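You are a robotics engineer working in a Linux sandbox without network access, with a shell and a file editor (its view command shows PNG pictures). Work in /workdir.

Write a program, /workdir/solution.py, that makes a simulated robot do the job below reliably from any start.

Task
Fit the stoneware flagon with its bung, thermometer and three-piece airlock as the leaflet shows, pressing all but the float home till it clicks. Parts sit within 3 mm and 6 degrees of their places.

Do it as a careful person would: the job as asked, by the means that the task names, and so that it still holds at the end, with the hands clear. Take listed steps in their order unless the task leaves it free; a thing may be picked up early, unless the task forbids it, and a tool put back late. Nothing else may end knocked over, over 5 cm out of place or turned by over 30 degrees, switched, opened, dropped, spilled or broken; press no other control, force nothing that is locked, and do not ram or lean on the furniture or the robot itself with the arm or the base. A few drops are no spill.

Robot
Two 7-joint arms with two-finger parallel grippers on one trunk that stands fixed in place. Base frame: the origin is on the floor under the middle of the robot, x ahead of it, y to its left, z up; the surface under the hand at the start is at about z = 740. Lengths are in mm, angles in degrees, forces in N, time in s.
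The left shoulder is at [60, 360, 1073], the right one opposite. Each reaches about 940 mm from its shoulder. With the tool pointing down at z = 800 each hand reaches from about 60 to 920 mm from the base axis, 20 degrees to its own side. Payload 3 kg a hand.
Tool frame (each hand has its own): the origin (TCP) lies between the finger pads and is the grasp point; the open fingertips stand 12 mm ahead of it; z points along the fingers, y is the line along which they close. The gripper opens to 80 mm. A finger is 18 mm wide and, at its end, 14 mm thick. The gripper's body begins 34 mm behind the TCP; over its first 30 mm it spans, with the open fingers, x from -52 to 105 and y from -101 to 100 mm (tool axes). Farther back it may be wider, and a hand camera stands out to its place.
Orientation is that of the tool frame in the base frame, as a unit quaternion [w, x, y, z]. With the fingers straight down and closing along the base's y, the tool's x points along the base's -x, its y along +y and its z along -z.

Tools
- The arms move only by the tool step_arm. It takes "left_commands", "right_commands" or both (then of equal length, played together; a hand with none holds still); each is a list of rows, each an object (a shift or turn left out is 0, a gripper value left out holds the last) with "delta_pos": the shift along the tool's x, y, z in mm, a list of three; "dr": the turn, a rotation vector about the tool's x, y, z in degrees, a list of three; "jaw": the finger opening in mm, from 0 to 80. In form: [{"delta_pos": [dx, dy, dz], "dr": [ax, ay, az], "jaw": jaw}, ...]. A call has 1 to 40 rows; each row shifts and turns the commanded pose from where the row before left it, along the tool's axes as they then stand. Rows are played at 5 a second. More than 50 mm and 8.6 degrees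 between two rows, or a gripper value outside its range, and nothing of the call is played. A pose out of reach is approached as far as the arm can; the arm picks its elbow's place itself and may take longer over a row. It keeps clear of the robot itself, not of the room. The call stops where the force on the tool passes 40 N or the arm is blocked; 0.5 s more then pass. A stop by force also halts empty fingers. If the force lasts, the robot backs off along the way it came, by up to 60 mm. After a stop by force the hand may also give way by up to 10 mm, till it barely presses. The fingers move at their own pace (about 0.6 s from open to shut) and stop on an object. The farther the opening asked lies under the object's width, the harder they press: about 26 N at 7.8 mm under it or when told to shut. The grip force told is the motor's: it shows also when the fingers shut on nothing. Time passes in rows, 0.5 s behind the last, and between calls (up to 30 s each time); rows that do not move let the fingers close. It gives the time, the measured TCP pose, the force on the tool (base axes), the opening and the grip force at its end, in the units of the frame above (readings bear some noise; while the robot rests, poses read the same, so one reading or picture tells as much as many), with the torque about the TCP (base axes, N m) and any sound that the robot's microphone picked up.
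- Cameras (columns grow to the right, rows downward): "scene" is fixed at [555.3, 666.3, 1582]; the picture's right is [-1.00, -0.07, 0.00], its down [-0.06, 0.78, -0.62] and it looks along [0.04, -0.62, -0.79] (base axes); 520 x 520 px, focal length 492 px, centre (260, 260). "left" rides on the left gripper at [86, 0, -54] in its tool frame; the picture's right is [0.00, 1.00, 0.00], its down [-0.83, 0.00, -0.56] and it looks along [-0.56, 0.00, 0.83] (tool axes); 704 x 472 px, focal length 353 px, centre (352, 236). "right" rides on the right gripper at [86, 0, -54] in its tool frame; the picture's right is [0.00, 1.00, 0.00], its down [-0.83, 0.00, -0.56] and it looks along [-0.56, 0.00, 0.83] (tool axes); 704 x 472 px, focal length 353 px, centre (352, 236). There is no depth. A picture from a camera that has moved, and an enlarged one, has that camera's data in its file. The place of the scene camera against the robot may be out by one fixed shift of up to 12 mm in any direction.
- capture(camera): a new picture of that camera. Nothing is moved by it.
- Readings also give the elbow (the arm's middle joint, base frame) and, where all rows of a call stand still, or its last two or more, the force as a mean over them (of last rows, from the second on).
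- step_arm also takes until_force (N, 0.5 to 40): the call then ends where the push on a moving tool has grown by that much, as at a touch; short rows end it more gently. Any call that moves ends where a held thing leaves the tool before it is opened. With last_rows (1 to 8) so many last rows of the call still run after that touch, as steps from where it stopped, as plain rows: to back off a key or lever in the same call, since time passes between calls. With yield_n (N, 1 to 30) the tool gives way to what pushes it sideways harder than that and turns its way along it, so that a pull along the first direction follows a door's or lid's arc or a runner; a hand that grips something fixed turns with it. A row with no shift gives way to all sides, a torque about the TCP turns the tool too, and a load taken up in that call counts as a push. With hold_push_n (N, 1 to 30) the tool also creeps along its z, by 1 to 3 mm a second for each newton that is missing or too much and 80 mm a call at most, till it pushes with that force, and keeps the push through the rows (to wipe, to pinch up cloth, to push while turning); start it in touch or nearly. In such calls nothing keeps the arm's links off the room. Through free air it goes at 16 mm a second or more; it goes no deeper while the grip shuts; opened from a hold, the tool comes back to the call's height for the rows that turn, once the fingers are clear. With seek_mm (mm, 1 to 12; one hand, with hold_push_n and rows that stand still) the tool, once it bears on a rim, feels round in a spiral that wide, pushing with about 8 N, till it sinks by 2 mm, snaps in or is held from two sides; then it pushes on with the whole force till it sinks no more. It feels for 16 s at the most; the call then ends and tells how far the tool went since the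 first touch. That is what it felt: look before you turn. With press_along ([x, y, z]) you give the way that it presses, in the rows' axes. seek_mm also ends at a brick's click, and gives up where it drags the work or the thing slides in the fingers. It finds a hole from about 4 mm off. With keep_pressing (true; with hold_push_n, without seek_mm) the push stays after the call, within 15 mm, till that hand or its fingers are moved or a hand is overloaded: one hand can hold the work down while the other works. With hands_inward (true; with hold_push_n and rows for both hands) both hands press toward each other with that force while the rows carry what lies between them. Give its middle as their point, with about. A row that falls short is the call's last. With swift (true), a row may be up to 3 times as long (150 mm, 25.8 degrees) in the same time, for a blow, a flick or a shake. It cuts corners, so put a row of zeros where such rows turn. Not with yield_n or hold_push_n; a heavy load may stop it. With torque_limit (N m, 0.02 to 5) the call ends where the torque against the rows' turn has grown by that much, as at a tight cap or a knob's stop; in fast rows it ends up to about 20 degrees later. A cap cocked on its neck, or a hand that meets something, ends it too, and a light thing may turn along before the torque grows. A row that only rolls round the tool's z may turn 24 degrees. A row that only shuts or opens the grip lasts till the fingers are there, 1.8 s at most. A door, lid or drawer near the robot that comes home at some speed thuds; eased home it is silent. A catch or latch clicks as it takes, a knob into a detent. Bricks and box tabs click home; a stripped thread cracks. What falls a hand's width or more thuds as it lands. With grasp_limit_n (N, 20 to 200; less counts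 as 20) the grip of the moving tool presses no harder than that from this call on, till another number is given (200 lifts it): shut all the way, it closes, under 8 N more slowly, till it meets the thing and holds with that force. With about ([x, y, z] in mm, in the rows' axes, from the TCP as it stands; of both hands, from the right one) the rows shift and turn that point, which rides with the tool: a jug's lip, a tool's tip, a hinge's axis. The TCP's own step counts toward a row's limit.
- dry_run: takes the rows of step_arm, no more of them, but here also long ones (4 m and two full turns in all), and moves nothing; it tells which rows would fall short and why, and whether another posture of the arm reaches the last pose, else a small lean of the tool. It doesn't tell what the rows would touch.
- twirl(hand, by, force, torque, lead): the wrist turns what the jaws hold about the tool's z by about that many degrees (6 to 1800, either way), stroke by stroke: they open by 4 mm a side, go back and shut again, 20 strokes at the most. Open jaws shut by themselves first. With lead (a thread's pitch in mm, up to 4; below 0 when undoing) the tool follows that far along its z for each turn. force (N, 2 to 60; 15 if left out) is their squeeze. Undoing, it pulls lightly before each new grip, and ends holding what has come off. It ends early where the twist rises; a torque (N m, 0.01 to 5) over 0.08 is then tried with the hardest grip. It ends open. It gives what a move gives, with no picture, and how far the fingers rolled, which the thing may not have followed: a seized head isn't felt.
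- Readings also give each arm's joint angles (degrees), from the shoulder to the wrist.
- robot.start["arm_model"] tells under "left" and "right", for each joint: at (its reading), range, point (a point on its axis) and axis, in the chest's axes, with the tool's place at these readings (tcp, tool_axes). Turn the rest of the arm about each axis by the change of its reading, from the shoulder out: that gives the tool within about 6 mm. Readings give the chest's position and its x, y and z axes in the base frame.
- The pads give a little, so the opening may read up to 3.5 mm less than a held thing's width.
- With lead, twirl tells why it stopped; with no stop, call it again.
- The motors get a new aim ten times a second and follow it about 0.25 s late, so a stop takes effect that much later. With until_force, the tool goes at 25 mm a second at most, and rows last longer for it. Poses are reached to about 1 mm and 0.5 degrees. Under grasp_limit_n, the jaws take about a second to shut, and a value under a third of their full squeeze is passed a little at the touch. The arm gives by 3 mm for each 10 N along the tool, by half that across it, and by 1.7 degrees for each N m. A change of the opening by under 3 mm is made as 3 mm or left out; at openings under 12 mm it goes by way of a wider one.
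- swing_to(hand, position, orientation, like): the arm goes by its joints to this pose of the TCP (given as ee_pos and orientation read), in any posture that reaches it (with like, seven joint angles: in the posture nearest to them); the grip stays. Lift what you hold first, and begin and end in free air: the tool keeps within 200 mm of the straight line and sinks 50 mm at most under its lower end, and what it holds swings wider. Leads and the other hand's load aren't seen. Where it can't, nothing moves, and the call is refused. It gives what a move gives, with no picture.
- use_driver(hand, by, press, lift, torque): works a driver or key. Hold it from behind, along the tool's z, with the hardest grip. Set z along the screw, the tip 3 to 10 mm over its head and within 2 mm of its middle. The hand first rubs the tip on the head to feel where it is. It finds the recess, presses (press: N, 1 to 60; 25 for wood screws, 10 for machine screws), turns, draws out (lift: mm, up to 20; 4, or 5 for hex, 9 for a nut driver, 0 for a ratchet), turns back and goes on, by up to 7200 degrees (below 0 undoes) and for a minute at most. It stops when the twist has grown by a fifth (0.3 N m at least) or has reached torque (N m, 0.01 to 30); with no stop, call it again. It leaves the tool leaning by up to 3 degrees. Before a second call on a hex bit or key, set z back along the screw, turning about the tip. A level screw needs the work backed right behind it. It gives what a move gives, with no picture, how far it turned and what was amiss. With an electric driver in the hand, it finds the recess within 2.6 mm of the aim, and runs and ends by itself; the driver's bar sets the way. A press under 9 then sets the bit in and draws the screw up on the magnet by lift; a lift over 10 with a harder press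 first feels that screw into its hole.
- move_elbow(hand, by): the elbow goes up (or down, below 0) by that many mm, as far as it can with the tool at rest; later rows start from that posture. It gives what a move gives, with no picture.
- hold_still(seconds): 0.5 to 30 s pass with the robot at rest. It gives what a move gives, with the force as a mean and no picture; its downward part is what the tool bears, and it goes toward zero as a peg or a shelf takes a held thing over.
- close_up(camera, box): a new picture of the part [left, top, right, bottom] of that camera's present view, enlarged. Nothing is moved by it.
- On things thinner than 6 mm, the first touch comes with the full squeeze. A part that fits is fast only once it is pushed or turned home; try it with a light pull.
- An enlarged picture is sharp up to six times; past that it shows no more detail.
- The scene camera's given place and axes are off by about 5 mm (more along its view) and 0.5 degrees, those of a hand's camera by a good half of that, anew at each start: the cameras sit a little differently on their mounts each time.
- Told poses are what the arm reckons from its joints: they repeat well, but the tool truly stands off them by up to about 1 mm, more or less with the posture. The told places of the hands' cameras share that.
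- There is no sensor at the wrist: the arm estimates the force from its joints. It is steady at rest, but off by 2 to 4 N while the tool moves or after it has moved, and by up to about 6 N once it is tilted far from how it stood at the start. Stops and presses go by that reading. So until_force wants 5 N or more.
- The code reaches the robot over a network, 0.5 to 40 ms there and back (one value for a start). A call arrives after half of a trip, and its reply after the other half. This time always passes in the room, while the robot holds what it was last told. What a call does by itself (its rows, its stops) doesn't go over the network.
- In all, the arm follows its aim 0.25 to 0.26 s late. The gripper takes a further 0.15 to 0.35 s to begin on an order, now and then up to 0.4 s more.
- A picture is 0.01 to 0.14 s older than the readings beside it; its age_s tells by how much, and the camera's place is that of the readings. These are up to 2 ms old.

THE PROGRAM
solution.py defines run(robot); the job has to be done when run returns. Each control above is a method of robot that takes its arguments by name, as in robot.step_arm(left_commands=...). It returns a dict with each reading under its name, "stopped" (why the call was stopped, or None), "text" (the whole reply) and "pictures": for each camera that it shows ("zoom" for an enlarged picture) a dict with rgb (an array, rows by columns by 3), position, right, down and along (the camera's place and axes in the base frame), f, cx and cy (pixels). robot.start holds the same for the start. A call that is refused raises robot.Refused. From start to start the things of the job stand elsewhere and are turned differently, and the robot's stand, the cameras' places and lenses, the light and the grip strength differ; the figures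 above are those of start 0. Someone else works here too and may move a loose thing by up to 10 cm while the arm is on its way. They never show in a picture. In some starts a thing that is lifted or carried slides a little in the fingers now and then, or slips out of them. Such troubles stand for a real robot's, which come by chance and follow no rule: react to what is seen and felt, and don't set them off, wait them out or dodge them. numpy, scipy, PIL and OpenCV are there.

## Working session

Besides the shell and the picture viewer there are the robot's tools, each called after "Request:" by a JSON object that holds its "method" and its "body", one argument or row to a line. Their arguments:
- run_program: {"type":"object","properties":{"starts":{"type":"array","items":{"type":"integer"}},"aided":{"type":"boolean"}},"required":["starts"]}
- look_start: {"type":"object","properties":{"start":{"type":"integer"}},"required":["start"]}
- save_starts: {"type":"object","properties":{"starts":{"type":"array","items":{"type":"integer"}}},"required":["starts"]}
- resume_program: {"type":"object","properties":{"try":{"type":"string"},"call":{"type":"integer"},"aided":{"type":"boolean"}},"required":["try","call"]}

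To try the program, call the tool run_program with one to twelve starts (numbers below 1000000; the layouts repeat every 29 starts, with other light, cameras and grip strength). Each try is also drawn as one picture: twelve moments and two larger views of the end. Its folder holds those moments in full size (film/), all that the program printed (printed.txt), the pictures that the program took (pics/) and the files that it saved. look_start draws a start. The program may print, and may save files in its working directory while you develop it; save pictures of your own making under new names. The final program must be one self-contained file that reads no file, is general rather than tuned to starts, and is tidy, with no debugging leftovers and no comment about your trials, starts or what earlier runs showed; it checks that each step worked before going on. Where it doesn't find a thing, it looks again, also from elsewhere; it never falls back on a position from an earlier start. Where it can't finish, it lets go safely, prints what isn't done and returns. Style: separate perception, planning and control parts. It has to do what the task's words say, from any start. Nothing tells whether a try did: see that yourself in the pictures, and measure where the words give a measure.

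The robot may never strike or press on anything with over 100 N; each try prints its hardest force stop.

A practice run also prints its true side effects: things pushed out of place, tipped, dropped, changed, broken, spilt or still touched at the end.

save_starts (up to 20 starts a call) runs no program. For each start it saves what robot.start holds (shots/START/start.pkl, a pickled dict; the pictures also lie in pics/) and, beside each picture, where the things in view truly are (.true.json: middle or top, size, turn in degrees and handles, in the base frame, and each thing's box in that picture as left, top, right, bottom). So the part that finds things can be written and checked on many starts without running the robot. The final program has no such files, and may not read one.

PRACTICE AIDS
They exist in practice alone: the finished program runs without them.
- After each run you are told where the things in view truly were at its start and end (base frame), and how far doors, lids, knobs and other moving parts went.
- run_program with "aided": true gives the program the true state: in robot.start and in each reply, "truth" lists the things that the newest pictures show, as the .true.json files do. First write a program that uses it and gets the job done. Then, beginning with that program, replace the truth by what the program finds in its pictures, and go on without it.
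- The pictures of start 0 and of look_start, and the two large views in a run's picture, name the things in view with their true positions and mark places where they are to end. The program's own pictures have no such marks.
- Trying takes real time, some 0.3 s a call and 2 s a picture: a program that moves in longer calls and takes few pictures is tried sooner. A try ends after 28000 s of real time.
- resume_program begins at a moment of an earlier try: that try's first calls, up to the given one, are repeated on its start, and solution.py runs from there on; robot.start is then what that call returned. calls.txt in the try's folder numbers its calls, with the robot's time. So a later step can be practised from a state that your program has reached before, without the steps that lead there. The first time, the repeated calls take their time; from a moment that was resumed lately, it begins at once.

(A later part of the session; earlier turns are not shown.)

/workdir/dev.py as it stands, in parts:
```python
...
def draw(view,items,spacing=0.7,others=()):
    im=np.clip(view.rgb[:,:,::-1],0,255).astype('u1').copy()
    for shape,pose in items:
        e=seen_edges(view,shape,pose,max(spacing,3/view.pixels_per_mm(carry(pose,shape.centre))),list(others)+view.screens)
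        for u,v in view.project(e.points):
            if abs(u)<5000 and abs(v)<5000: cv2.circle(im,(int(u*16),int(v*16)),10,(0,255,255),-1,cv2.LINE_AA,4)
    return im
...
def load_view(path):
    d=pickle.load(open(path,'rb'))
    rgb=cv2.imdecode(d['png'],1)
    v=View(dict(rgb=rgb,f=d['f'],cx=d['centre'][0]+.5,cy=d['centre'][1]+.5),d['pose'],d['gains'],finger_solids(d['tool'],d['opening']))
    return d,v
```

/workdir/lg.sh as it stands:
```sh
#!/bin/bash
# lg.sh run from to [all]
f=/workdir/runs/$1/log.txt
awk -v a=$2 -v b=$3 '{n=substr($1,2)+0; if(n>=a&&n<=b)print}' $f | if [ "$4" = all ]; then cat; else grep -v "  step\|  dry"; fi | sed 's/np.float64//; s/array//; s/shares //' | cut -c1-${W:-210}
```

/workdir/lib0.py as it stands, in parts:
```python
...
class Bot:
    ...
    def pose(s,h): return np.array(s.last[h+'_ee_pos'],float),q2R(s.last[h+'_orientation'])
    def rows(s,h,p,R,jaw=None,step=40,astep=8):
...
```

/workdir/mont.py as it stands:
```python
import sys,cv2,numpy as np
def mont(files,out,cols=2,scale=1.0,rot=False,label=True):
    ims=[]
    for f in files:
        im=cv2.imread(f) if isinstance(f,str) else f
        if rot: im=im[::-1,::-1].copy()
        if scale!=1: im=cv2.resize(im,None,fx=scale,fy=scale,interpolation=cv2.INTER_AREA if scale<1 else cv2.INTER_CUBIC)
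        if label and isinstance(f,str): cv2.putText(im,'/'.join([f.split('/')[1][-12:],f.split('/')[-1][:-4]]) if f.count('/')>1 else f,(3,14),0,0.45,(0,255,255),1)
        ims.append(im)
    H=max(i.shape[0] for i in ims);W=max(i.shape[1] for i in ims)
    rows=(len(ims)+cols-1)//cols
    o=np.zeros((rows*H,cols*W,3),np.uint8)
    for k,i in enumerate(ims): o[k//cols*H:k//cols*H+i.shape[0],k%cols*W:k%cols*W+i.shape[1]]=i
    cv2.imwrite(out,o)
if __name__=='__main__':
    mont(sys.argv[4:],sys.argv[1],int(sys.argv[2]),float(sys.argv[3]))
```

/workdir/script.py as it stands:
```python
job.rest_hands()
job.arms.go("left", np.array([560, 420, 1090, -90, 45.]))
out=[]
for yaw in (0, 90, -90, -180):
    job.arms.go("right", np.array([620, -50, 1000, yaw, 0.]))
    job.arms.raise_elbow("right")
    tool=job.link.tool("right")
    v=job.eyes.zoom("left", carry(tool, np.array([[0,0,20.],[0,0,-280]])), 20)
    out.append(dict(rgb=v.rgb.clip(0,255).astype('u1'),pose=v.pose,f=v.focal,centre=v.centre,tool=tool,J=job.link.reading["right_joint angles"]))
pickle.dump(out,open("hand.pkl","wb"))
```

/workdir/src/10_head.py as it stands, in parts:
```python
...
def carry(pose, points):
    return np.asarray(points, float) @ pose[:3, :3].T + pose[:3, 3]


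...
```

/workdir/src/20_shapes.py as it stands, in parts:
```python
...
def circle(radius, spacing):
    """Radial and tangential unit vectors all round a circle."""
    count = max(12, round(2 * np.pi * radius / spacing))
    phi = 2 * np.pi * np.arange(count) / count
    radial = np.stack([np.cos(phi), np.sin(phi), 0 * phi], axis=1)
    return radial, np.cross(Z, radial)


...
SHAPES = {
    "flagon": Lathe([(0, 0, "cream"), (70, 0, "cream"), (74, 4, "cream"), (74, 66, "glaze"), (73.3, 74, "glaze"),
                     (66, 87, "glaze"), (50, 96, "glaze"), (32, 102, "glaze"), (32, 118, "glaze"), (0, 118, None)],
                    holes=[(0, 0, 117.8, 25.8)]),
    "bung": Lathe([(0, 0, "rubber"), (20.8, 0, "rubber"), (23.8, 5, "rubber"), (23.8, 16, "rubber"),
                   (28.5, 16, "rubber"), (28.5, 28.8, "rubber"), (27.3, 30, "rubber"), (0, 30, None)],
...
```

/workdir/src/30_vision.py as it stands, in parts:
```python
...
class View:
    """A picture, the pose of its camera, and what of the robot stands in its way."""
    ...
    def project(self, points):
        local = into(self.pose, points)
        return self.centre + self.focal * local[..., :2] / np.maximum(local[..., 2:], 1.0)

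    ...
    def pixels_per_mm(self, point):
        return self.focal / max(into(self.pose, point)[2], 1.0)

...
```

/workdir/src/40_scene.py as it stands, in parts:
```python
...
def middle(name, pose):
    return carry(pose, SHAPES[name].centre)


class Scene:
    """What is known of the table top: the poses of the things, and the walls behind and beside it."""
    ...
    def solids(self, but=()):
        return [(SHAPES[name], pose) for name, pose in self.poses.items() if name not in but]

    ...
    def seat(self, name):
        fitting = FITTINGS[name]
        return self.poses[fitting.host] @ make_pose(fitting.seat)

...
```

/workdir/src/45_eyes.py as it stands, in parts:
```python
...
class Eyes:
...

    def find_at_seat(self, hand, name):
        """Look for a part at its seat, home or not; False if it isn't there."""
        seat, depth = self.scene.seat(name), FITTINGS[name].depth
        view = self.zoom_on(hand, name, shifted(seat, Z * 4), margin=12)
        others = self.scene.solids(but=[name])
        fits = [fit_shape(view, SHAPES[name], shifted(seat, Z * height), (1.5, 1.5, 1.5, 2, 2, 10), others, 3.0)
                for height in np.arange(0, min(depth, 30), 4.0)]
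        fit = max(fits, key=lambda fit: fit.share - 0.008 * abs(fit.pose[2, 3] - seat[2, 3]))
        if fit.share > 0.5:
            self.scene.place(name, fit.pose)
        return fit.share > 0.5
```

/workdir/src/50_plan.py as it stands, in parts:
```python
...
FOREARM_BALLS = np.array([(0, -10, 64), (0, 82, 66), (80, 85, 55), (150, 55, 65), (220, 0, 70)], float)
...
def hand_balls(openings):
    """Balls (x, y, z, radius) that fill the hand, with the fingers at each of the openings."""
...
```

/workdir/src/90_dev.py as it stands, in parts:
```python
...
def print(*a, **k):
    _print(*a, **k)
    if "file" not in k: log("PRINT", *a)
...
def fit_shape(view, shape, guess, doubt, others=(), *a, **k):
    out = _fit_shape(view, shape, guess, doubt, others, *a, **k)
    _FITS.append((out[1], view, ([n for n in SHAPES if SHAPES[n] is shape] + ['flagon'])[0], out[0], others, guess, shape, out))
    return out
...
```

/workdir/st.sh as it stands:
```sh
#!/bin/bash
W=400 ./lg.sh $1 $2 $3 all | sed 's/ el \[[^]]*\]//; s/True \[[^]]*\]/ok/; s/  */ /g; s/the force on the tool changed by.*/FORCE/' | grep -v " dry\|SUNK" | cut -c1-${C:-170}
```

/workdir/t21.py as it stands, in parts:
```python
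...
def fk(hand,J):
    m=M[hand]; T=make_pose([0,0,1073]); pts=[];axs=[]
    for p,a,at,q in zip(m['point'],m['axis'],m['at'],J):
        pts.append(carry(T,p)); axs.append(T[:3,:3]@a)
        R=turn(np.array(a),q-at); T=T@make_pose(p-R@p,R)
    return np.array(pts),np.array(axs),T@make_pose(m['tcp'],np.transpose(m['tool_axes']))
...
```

Request:
{"method": "resume_program", "body": {
  "try": "024_start10",
  "call": 33,
  "aided": true
}}

```text
start 10: the program crashed; ended at 62 s after 12 calls; force stops 0; side effects: none; picture: runs/025_start10/film.png
truly, at the start (base frame, mm): stoneware flagon middle [695.0, -138.0, 799.0], turned 92.0 degrees; airlock float middle [804.0, -133.0, 759.0], turned -80.0 degrees; two-hole bung middle [655.0, -10.0, 755.0], turned 16.0 degrees; thermometer middle [863.0, -282.0, 800.0], turned -61.0 degrees; airlock cup middle [705.0, -407.0, 756.0], turned 84.0 degrees; airlock cap middle [667.0, 249.0, 747.0], turned 114.0 degrees; leaflet middle [979.0, 241.0, 873.0], turned -80.0 degrees
truly, at the end (base frame, mm): stoneware flagon middle [695.0, -138.0, 799.0], turned 92.0 degrees; airlock float middle [804.0, -133.0, 759.0], turned -80.0 degrees; two-hole bung middle [655.0, -10.0, 755.0], turned 16.0 degrees; thermometer middle [863.0, -282.0, 800.0], turned -61.0 degrees; airlock cup middle [705.0, -407.0, 756.0], turned 84.0 degrees; airlock cap middle [667.0, 249.0, 747.0], turned 114.0 degrees; oak block middle [844.0, -250.0, 758.0], turned -61.0 degrees
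Traceback (most recent call last):
  File "solution.py", line 1921, in run
    return exec(open("/workdir/script.py").read(), {**globals(), "job": job})
  File "<string>", line 5, in <module>
  File "solution.py", line 1489, in go
    raise Setback(f"the {hand} hand did not arrive ({stopped})")
<run_path>.Setback: the right hand did not arrive (None)
```

```bash
cd /workdir && C=220 ./st.sh 025_start10 0 100
```

```text
[34 t35] step r 10 [ 380.1 -470. 1100.6] F [-1. 0.2 0. ] w 80.0 J [ -8 -40 -10 151 -7 69 -13] 
[35 t40] step l 21 [ 560.2 420.4 1089.6] F [-0.1 0.6 -1.5] w 80.0 J [ 10 -5 -3 126 -47 74 -62] 
[36 t44] step r 18 [ 620.4 -49.6 1000.5] F [-0.2 -1.5 0.2] w 80.0 J [ 14 20 17 103 -7 58 33] 
[39 t49] step r 19 [ 620.1 -49.8 1000.5] F [ 0.4 0.3 -0.5] w 80.0 J [ 4 22 28 103 -12 58 -53] 
[42 t58] step r 36 [ 620.3 -49.8 1000.6] F [-0.7 0.5 0.6] w 80.0 J [ 28 20 1 103 0 58 119] 
[45 t62] step r 19 [ 619.3 -48.4 1000.7] F [-0.1 0.2 0.5] w 80.0 J [ 87 90 -106 97 88 106 119] 
```

```bash
cd /workdir && sed -i 's/(0, 90, -90, -180)/(-60, 0, 90, 180)/' script.py
```

```text
(no output)
```

Request:
{"method": "resume_program", "body": {
  "try": "024_start10",
  "call": 33,
  "aided": true
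}}

```text
start 10: the program ran to its end; ended at 60 s after 14 calls; force stops 0; side effects: none; picture: runs/026_start10/film.png
truly, at the start (base frame, mm): stoneware flagon middle [695.0, -138.0, 799.0], turned 92.0 degrees; airlock float middle [804.0, -133.0, 759.0], turned -80.0 degrees; two-hole bung middle [655.0, -10.0, 755.0], turned 16.0 degrees; thermometer middle [863.0, -282.0, 800.0], turned -61.0 degrees; airlock cup middle [705.0, -407.0, 756.0], turned 84.0 degrees; airlock cap middle [667.0, 249.0, 747.0], turned 114.0 degrees; leaflet middle [979.0, 241.0, 873.0], turned -80.0 degrees
truly, at the end (base frame, mm): stoneware flagon middle [695.0, -138.0, 799.0], turned 92.0 degrees; airlock float middle [804.0, -133.0, 759.0], turned -80.0 degrees; two-hole bung middle [655.0, -10.0, 755.0], turned 16.0 degrees; thermometer middle [863.0, -282.0, 800.0], turned -61.0 degrees; airlock cup middle [705.0, -407.0, 756.0], turned 84.0 degrees; airlock cap middle [667.0, 249.0, 747.0], turned 114.0 degrees; oak block middle [844.0, -250.0, 758.0], turned -61.0 degrees
```

```bash
cd /workdir && cat > t26.py <<'E'
from dev import *
from t21 import fk
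D=pickle.load(open('/workdir/runs/026_start10/hand.pkl','rb'))
ims=[]
for d in D:
    v=View(dict(rgb=d['rgb'],f=d['f'],cx=d['centre'][0]+.5,cy=d['centre'][1]+.5),d['pose'],1.0)
    im=np.clip(d['rgb'][:,:,::-1]*1.3,0,255).astype('u1').copy()
    B=hand_balls([80]); B=B[B[:,3]>0]
    for b in B:
        c=carry(d['tool'],b[:3]); cv2.circle(im,tuple(v.project(c).astype(int)),int(b[3]*v.pixels_per_mm(c)),(0,255,255),1,cv2.LINE_AA)
    P,A,T=fk('right',d['J']); W=P[4]
    for back,out,r in FOREARM_BALLS:
        c=W-back*A[4]+out*A[5]; cv2.circle(im,tuple(v.project(c).astype(int)),int(r*v.pixels_per_mm(c)),(255,255,0),1,cv2.LINE_AA)
    ims.append(im)
cv2.imwrite('v/a.png',np.vstack([np.hstack(ims[:2]),np.hstack(ims[2:])]))
E
python3 t26.py
```

```text
(no output)
```

View /workdir/v/a.png

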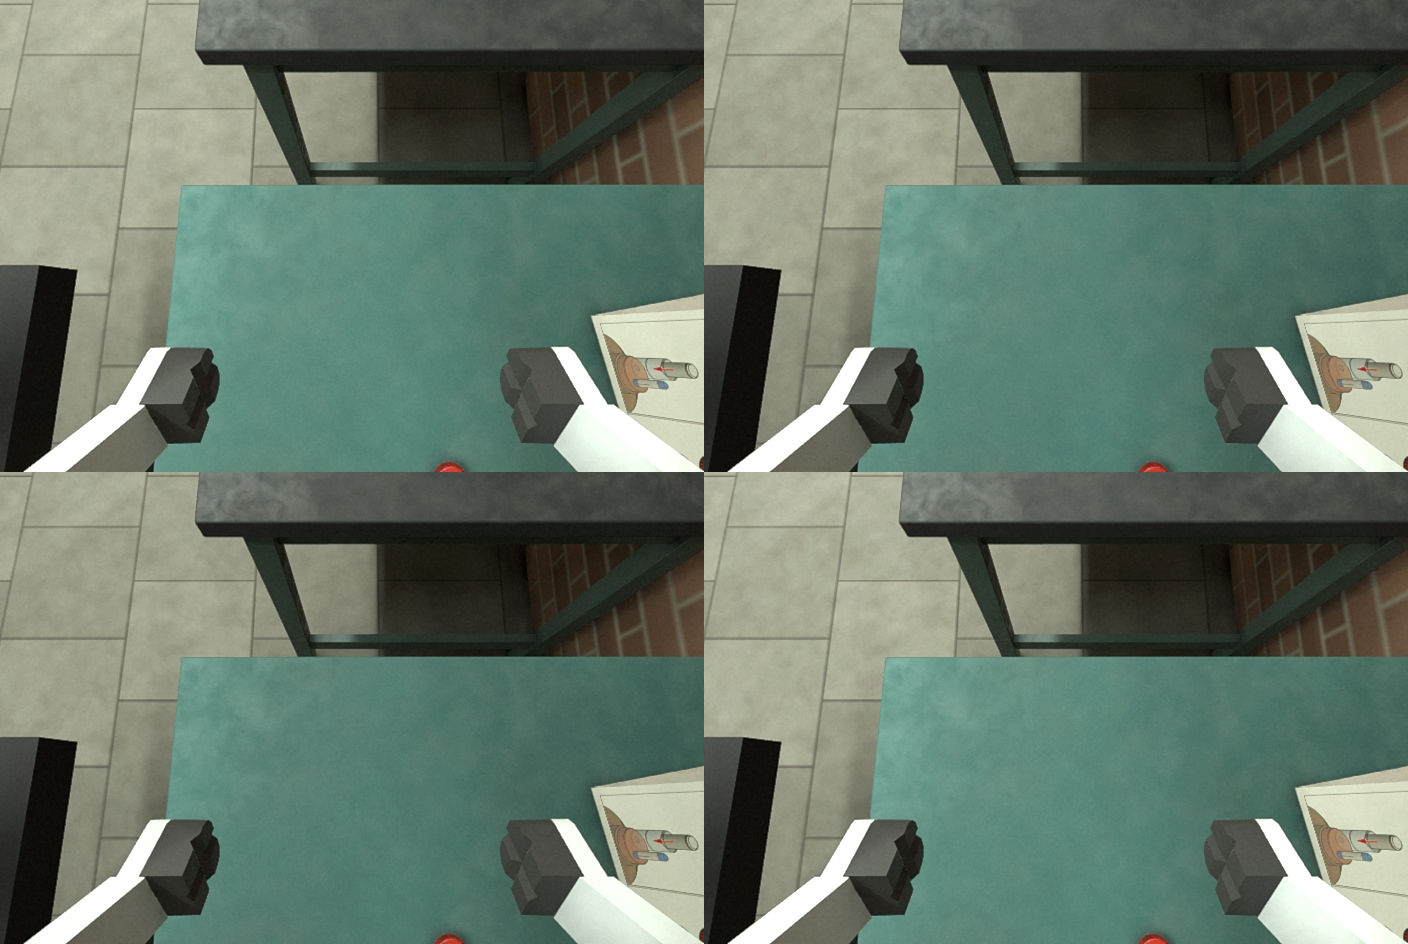

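```bash
cd /workdir && sed -i 's/\[560, 420, 1090, -90, 45.\]/[560, 380, 1100, -90, -52.]/' script.py
```

```text
(no output)
```

Request:
{"method": "resume_program", "body": {
  "try": "024_start10",
  "call": 33,
  "aided": true
}}

```text
start 10: the program ran to its end; ended at 60 s after 14 calls; force stops 0; side effects: none; picture: runs/027_start10/film.png
truly, at the start (base frame, mm): stoneware flagon middle [695.0, -138.0, 799.0], turned 92.0 degrees; airlock float middle [804.0, -133.0, 759.0], turned -80.0 degrees; two-hole bung middle [655.0, -10.0, 755.0], turned 16.0 degrees; thermometer middle [863.0, -282.0, 800.0], turned -61.0 degrees; airlock cup middle [705.0, -407.0, 756.0], turned 84.0 degrees; airlock cap middle [667.0, 249.0, 747.0], turned 114.0 degrees; leaflet middle [979.0, 241.0, 873.0], turned -80.0 degrees
truly, at the end (base frame, mm): stoneware flagon middle [695.0, -138.0, 799.0], turned 92.0 degrees; airlock float middle [804.0, -133.0, 759.0], turned -80.0 degrees; two-hole bung middle [655.0, -10.0, 755.0], turned 16.0 degrees; thermometer middle [863.0, -282.0, 800.0], turned -61.0 degrees; airlock cup middle [705.0, -407.0, 756.0], turned 84.0 degrees; airlock cap middle [667.0, 249.0, 747.0], turned 114.0 degrees; oak block middle [844.0, -250.0, 758.0], turned -61.0 degrees
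```

```bash
cd /workdir && sed -i 's/026_start10/027_start10/' t26.py && python3 t26.py
```

```text
(no output)
```

View /workdir/v/a.png

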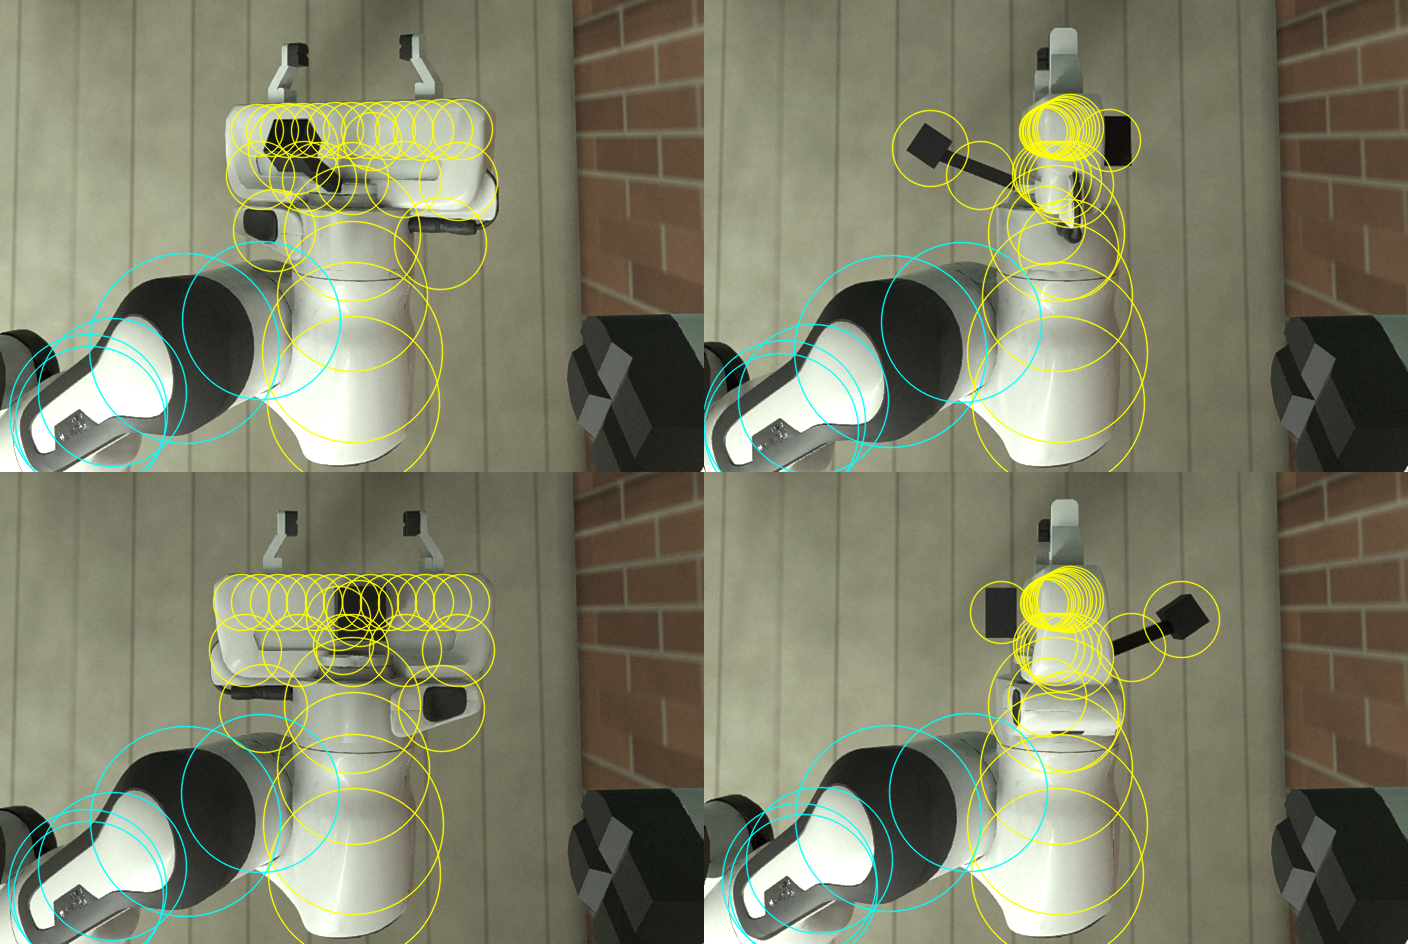

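```bash
cd /workdir && rm -f resume.pkl script.py && cat > t27.py <<'E'
from dev import *
ims=[];rows=[]
for run in sorted(glob.glob('runs/02[34]_*')):
    for f in sorted(glob.glob(run+'/v*.pkl')):
        d=pickle.load(open(f,'rb'))
        if 'cup' not in d['fitted'] or 'cap' in d['fitted'] or d['grips']and d['method']!='confirm': continue
        if not((d['method']=='find_at_seat' and d['name']=='float') or (d['name']=='flagon')): continue
        d,v=load_view(f); sc=Scene(); sc.poses=d['poses']; seat=sc.seat('float')
        has='float' in d['fitted'] or d['method']=='find_at_seat'
        for h,(n,hold) in d['grips'].items(): v.screens.append((SHAPES[n],d['tool']@hold))
        fit=fit_shape(v,SHAPES['float'],seat,(1.5,1.5,0.3,2,2,10),sc.solids(but=['float']),3.0)
        if fit.count<40: continue
        rows.append((has,fit.share,fit.count))
        im=draw(v,[(SHAPES['float'],fit.pose)],others=sc.solids(but=['float']))
        u=v.project(carry(seat,Z*30)); r=int(26*v.pixels_per_mm(seat[:3,3]))
        c=cv2.resize(cv2.getRectSubPix(im,(2*r,2*r),tuple(u)),(160,160))
        cv2.putText(c,f"{int(has)} {fit.share:.2f} {fit.count}",(2,14),0,0.5,(255,255,0),1); ims.append((has,c))
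for h in (0,1): print(h,sorted(round(s,2) for a,s,n in rows if a==h))
ims=[c for h,c in sorted(ims,key=lambda p:p[0])]
ims+=[ims[0]*0]*(-len(ims)%9)
cv2.imwrite('v/a.png',np.vstack([np.hstack(ims[i:i+9]) for i in range(0,len(ims),9)]))
E
python3 t27.py
```

```text
0 [0.01, 0.02, 0.02, 0.03, 0.04, 0.04, 0.04, 0.05, 0.05, 0.05, 0.05, 0.06, 0.08, 0.1, 0.11, 0.11, 0.12, 0.12, 0.12, 0.14, 0.17, 0.17, 0.21, 0.22, 0.24, 0.24, 0.24]
1 [0.46, 0.53, 0.7, 0.71, 0.71, 0.74, 0.76, 0.77, 0.78, 0.8, 0.81, 0.82, 0.86, 0.89, 0.91, 0.92, 0.92, 0.96, 0.96, 0.96, 0.96, 0.96, 1.0]
```

View /workdir/v/a.png

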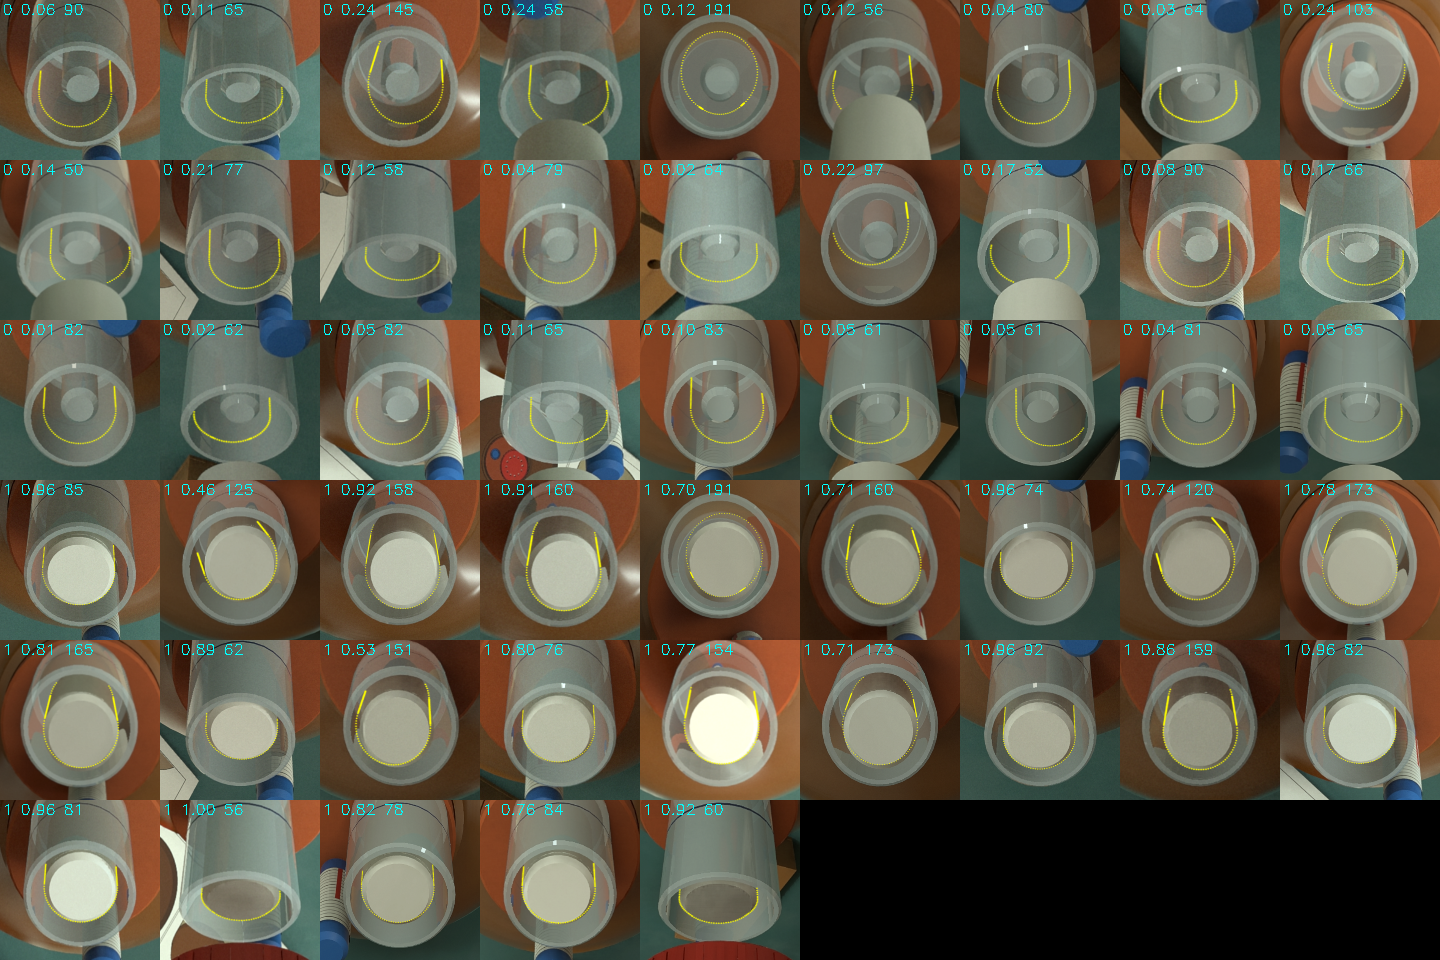

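```bash
cd /workdir && cat > t28.py <<'E'
from dev import *
for run in sorted(glob.glob('runs/02[034]_*')):
    out=[]
    for f in sorted(glob.glob(run+'/v*.pkl')):
        d=pickle.load(open(f,'rb')); t=d['truth']
        if 'float' in t and 'cup' in t and t['float']['centre'][2]>890 and np.hypot(*(np.array(t['float']['centre'])-t['cup']['centre'])[:2])<8 and t['float']['centre'][2]<925:
            out.append(f"{d['method'][:4]} {np.array(t['float']['centre'])-t['cup']['centre']} t{t['float']['tilt']}")
    print(run[5:],' | '.join(out[:4]))
E
python3 t28.py
```

```text
020_start0 
020_start1 
020_start2 
020_start4 find [ 1.  2. 17.] t0
023_start0 find [ 1.  1. 17.] t0 | conf [ 1.  1. 17.] t0 | conf [ 1.  1. 17.] t0 | meas [ 1.  1. 17.] t0
023_start1 find [-1.  2. 17.] t0 | conf [-1.  2. 17.] t0 | conf [-1.  2. 17.] t0 | conf [-1.  2. 17.] t0
023_start2 find [ 1.  1. 17.] t0 | conf [ 1.  1. 17.] t0 | conf [ 1.  1. 17.] t0 | meas [ 1.  1. 17.] t0
023_start5 find [-1.  2. 17.] t0 | conf [-1.  2. 17.] t0 | conf [-1.  2. 17.] t0 | meas [-1.  2. 17.] t0
023_start6 find [ 1.  1. 17.] t0 | conf [ 1.  1. 17.] t0 | conf [ 1.  1. 17.] t0 | conf [ 1.  1. 17.] t0
023_start7 find [-1. -1. 17.] t0 | conf [-1. -1. 17.] t0 | conf [-1. -1. 17.] t0 | meas [-1. -1. 17.] t0
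024_start10 
024_start11 meas [ 0.  0. 37.] t0 | find [ 0.  0. 17.] t0 | conf [ 0.  0. 17.] t0 | conf [ 0.  0. 17.] t0
024_start12 meas [ 0.  0. 37.] t1 | find [ 1. -1. 17.] t0 | conf [ 1. -1. 17.] t0 | conf [ 1. -1. 17.] t0
024_start13 meas [ 0. -1. 38.] t0
024_start14 meas [ 0. -1. 37.] t1 | find [ 0. -2. 17.] t0 | conf [ 0. -2. 17.] t0 | conf [ 0. -2. 17.] t0
024_start15 
024_start8 meas [-1. -1. 38.] t0 | find [-1. -1. 17.] t0 | conf [-1. -1. 17.] t0 | conf [-1. -1. 17.] t0
024_start9 meas [ 1. -1. 36.] t0 | meas [ 0.  0. 38.] t0 | find [ 0.  0. 17.] t0 | conf [ 0.  0. 17.] t0
```

```bash
cd /workdir && cat > t28.py <<'E'
from dev import *
for run in sorted(glob.glob('runs/02[34]_*')):
    last=None
    for f in sorted(glob.glob(run+'/v*.pkl')):
        d=pickle.load(open(f,'rb')); t=d['truth']
        if d['method']=='measure_hold' and d['name']=='float': prev=last if last else None; last=d
        if d['method']=='find_at_seat' and d['name']=='float':
            d,v=load_view(f); sc=Scene(); sc.poses=d['poses']; seat=sc.seat('float')
            fl=fit_shape(v,SHAPES['float'],seat,(1.5,1.5,0.1,0.3,0.3,10),sc.solids(but=['float']),3.0)
            cu=fit_shape(v,SHAPES['cup'],sc.poses['cup'],(1.5,1.5,0.1,0.1,0.1,10),sc.solids(but=['float','cup']),3.0)
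            off=carry(fl.pose,Z*36)-carry(cu.pose,Z*73)
            T=last['tool']; A=np.stack([np.cross(T[:3,1],Z),T[:3,1],Z],1)
            hold=list(prev['grips'].values())[0][1]; P=T@hold
            print(run[5:],'off(along,across)',(off@A)[:2],'true',((np.array(t['float']['centre'])-t['cup']['centre'])@A)[:2],'| cup err',((cu.pose[:3,3]-sc.poses['cup'][:3,3])@A)[:2],'held tip',((P[:3,3]-seat[:3,3])@A),'axis',np.degrees(P[:3,2]@A)[:2].round(1),round(fl.share,2),round(cu.share,2))
E
python3 t28.py
```

```text
023_start0 off(along,across) [ 0.54 -0.35] true [ 1.   -1.01] | cup err [-0.16 -0.05] held tip [-0.29 -0.78 60.98] axis [ 0.2 -0.1] 0.96 0.65
023_start1 off(along,across) [2.05 1.06] true [1.67 1.53] | cup err [-0.57 -0.29] held tip [-0.27 -0.09 61.26] axis [-0.2 -0.1] 0.92 0.57
023_start2 off(along,across) [-0.19  1.17] true [1.23 0.62] | cup err [-0.28 -0.03] held tip [-0.63 -0.2  61.94] axis [-0.3 -0.3] 0.45 0.78
023_start5 off(along,across) [-1.08 -0.9 ] true [-2.   -0.95] | cup err [-0.53 -0.25] held tip [-0.35 -0.26 61.53] axis [-0.  -0.2] 0.96 0.54
023_start6 off(along,across) [2.16 0.39] true [1.37 0.37] | cup err [-0.66 -0.3 ] held tip [-1.51 -0.07 60.76] axis [-0.  -0.5] 0.85 0.6
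023_start7 off(along,across) [-1.47  0.35] true [-1.37  0.36] | cup err [0.05 0.19] held tip [ 0.8   1.   61.77] axis [-0.1 -0.6] 0.94 0.66
024_start11 off(along,across) [-0.58 -0.49] true [ 0.  -0.1] | cup err [-0.08  0.  ] held tip [ 0.03 -0.59 20.29] axis [-0.1 -0.3] 0.8 0.59
024_start12 off(along,across) [1.58 0.18] true [1.22 0.74] | cup err [0.08 0.29] held tip [ 0.35 -0.22 20.52] axis [ 0.  -0.1] 0.87 0.56
024_start14 off(along,across) [ 2.14 -0.36] true [ 1.93 -0.45] | cup err [-0.26  0.21] held tip [ 0.27 -0.57 20.43] axis [-0.3  0.3] 0.92 0.6
024_start8 off(along,across) [-0.57  0.13] true [-1.41  0.05] | cup err [ 0.43 -0.11] held tip [-0.48  0.04 20.31] axis [0.2 0.1] 0.96 0.63
024_start9 off(along,across) [-0.58 -0.41] true [0.   0.12] | cup err [ 0.01 -0.31] held tip [-0.13  0.11 21.17] axis [-0.1  0.3] 0.82 0.55
```

```bash
cd /workdir && cat > t28.py <<'E'
from dev import *
for run in sorted(glob.glob('runs/02[34]_*')):
    out=[]
    for f in sorted(glob.glob(run+'/v*.pkl')):
        d=pickle.load(open(f,'rb')); t=d['truth']
        if d['method']=='measure_hold' and d['name']=='float' and 'float' in t and 'cup' in t:
            T=d['tool']; A=np.stack([np.cross(T[:3,1],Z),T[:3,1],Z],1)
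            hold=list(d['grips'].values())[0][1]
            e1=(middle('float',T@hold)-t['float']['centre'])@A; e2=(middle('cup',d['poses']['cup'])-t['cup']['centre'])@A
            if np.abs(e1).max()<5: out.append(f"fl{e1.round(1)} cup{e2[:2].round(1)}")
    print(run[5:],' | '.join(out[-3:]))
E
python3 t28.py | sed 's/  */ /g'
```

```text
023_start0 fl[ 1.1 -1.2 -0.5] cup[0.8 0.1] | fl[ 1.4 -0.9 0.3] cup[ 2.1 -1.7] | fl[ 1.1 -1.4 0. ] cup[ 2.1 -1.6]
023_start1 fl[ 1.2 -1.2 0.2] cup[-1.1 -0.2] | fl[-0.5 -0.9 1.5] cup[-0.6 -0.4] | fl[-0.7 -0.8 1. ] cup[-0.2 -0.1]
023_start2 fl[-0.2 -0.3 0.3] cup[-0.8 1. ] | fl[-0.5 -0.8 0.7] cup[ 0.1 -0.2] | fl[-0.1 -0.7 0.8] cup[ 0.3 -0.3]
023_start5 fl[ 1.1 -0.5 -0.2] cup[-1.4 0.4] | fl[ 1. -0.1 0.6] cup[-0. -1.] | fl[ 1.3 -1. -0.3] cup[ 0.4 -0.8]
023_start6 fl[-0.3 0.7 1.1] cup[ 1.8 -0. ] | fl[-0.4 0. 1.2] cup[-0.8 0.8] | fl[-0.4 0.5 1.1] cup[-0.3 1. ]
023_start7 fl[ 0.6 -0.1 0.4] cup[ 0.8 -0.4] | fl[-0.4 -0.2 -0.1] cup[-0.3 0.1] | fl[-0.1 -0.6 -0.6] cup[-0.2 -0.4]
024_start10 
024_start11 fl[ 0.5 -0.3 -0.2] cup[ 0.1 -0.7] | fl[ 0.2 -0.3 0.1] cup[ 0.1 -0.4] | fl[ 0.1 -0.6 -0. ] cup[ 0. -0.4]
024_start12 fl[-0.2 0.2 0.3] cup[-0.2 1.4] | fl[-0.4 0. -0.3] cup[-0.3 0.9] | fl[ 0.6 0.6 -0.3] cup[-0.3 0.9]
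024_start13 fl[ 0.5 -0.1 -0.3] cup[0.2 0.6] | fl[ 1. -0.1 -0.3] cup[0.2 0.6] | fl[ 1.9 0.4 -1.3] cup[0.2 0.6]
024_start14 fl[-0.1 0.4 0.1] cup[0.3 0. ] | fl[-0.4 0. 0.6] cup[0.7 0.1] | fl[ 0. -0.7 0.3] cup[0.7 0.1]
024_start15 
024_start8 fl[ 0.8 1.1 -0.6] cup[0.6 1. ] | fl[ 1.1 0.9 -0.9] cup[0.3 1. ] | fl[ 1.2 0.9 -0.7] cup[0.3 1. ]
024_start9 fl[ 0.7 -1.7 0.3] cup[ 0.2 -0.9] | fl[ 0.2 -0.7 0.5] cup[ 0.5 -0.7] | fl[ 0.7 -0.3 -0. ] cup[ 0.6 -0.6]
```

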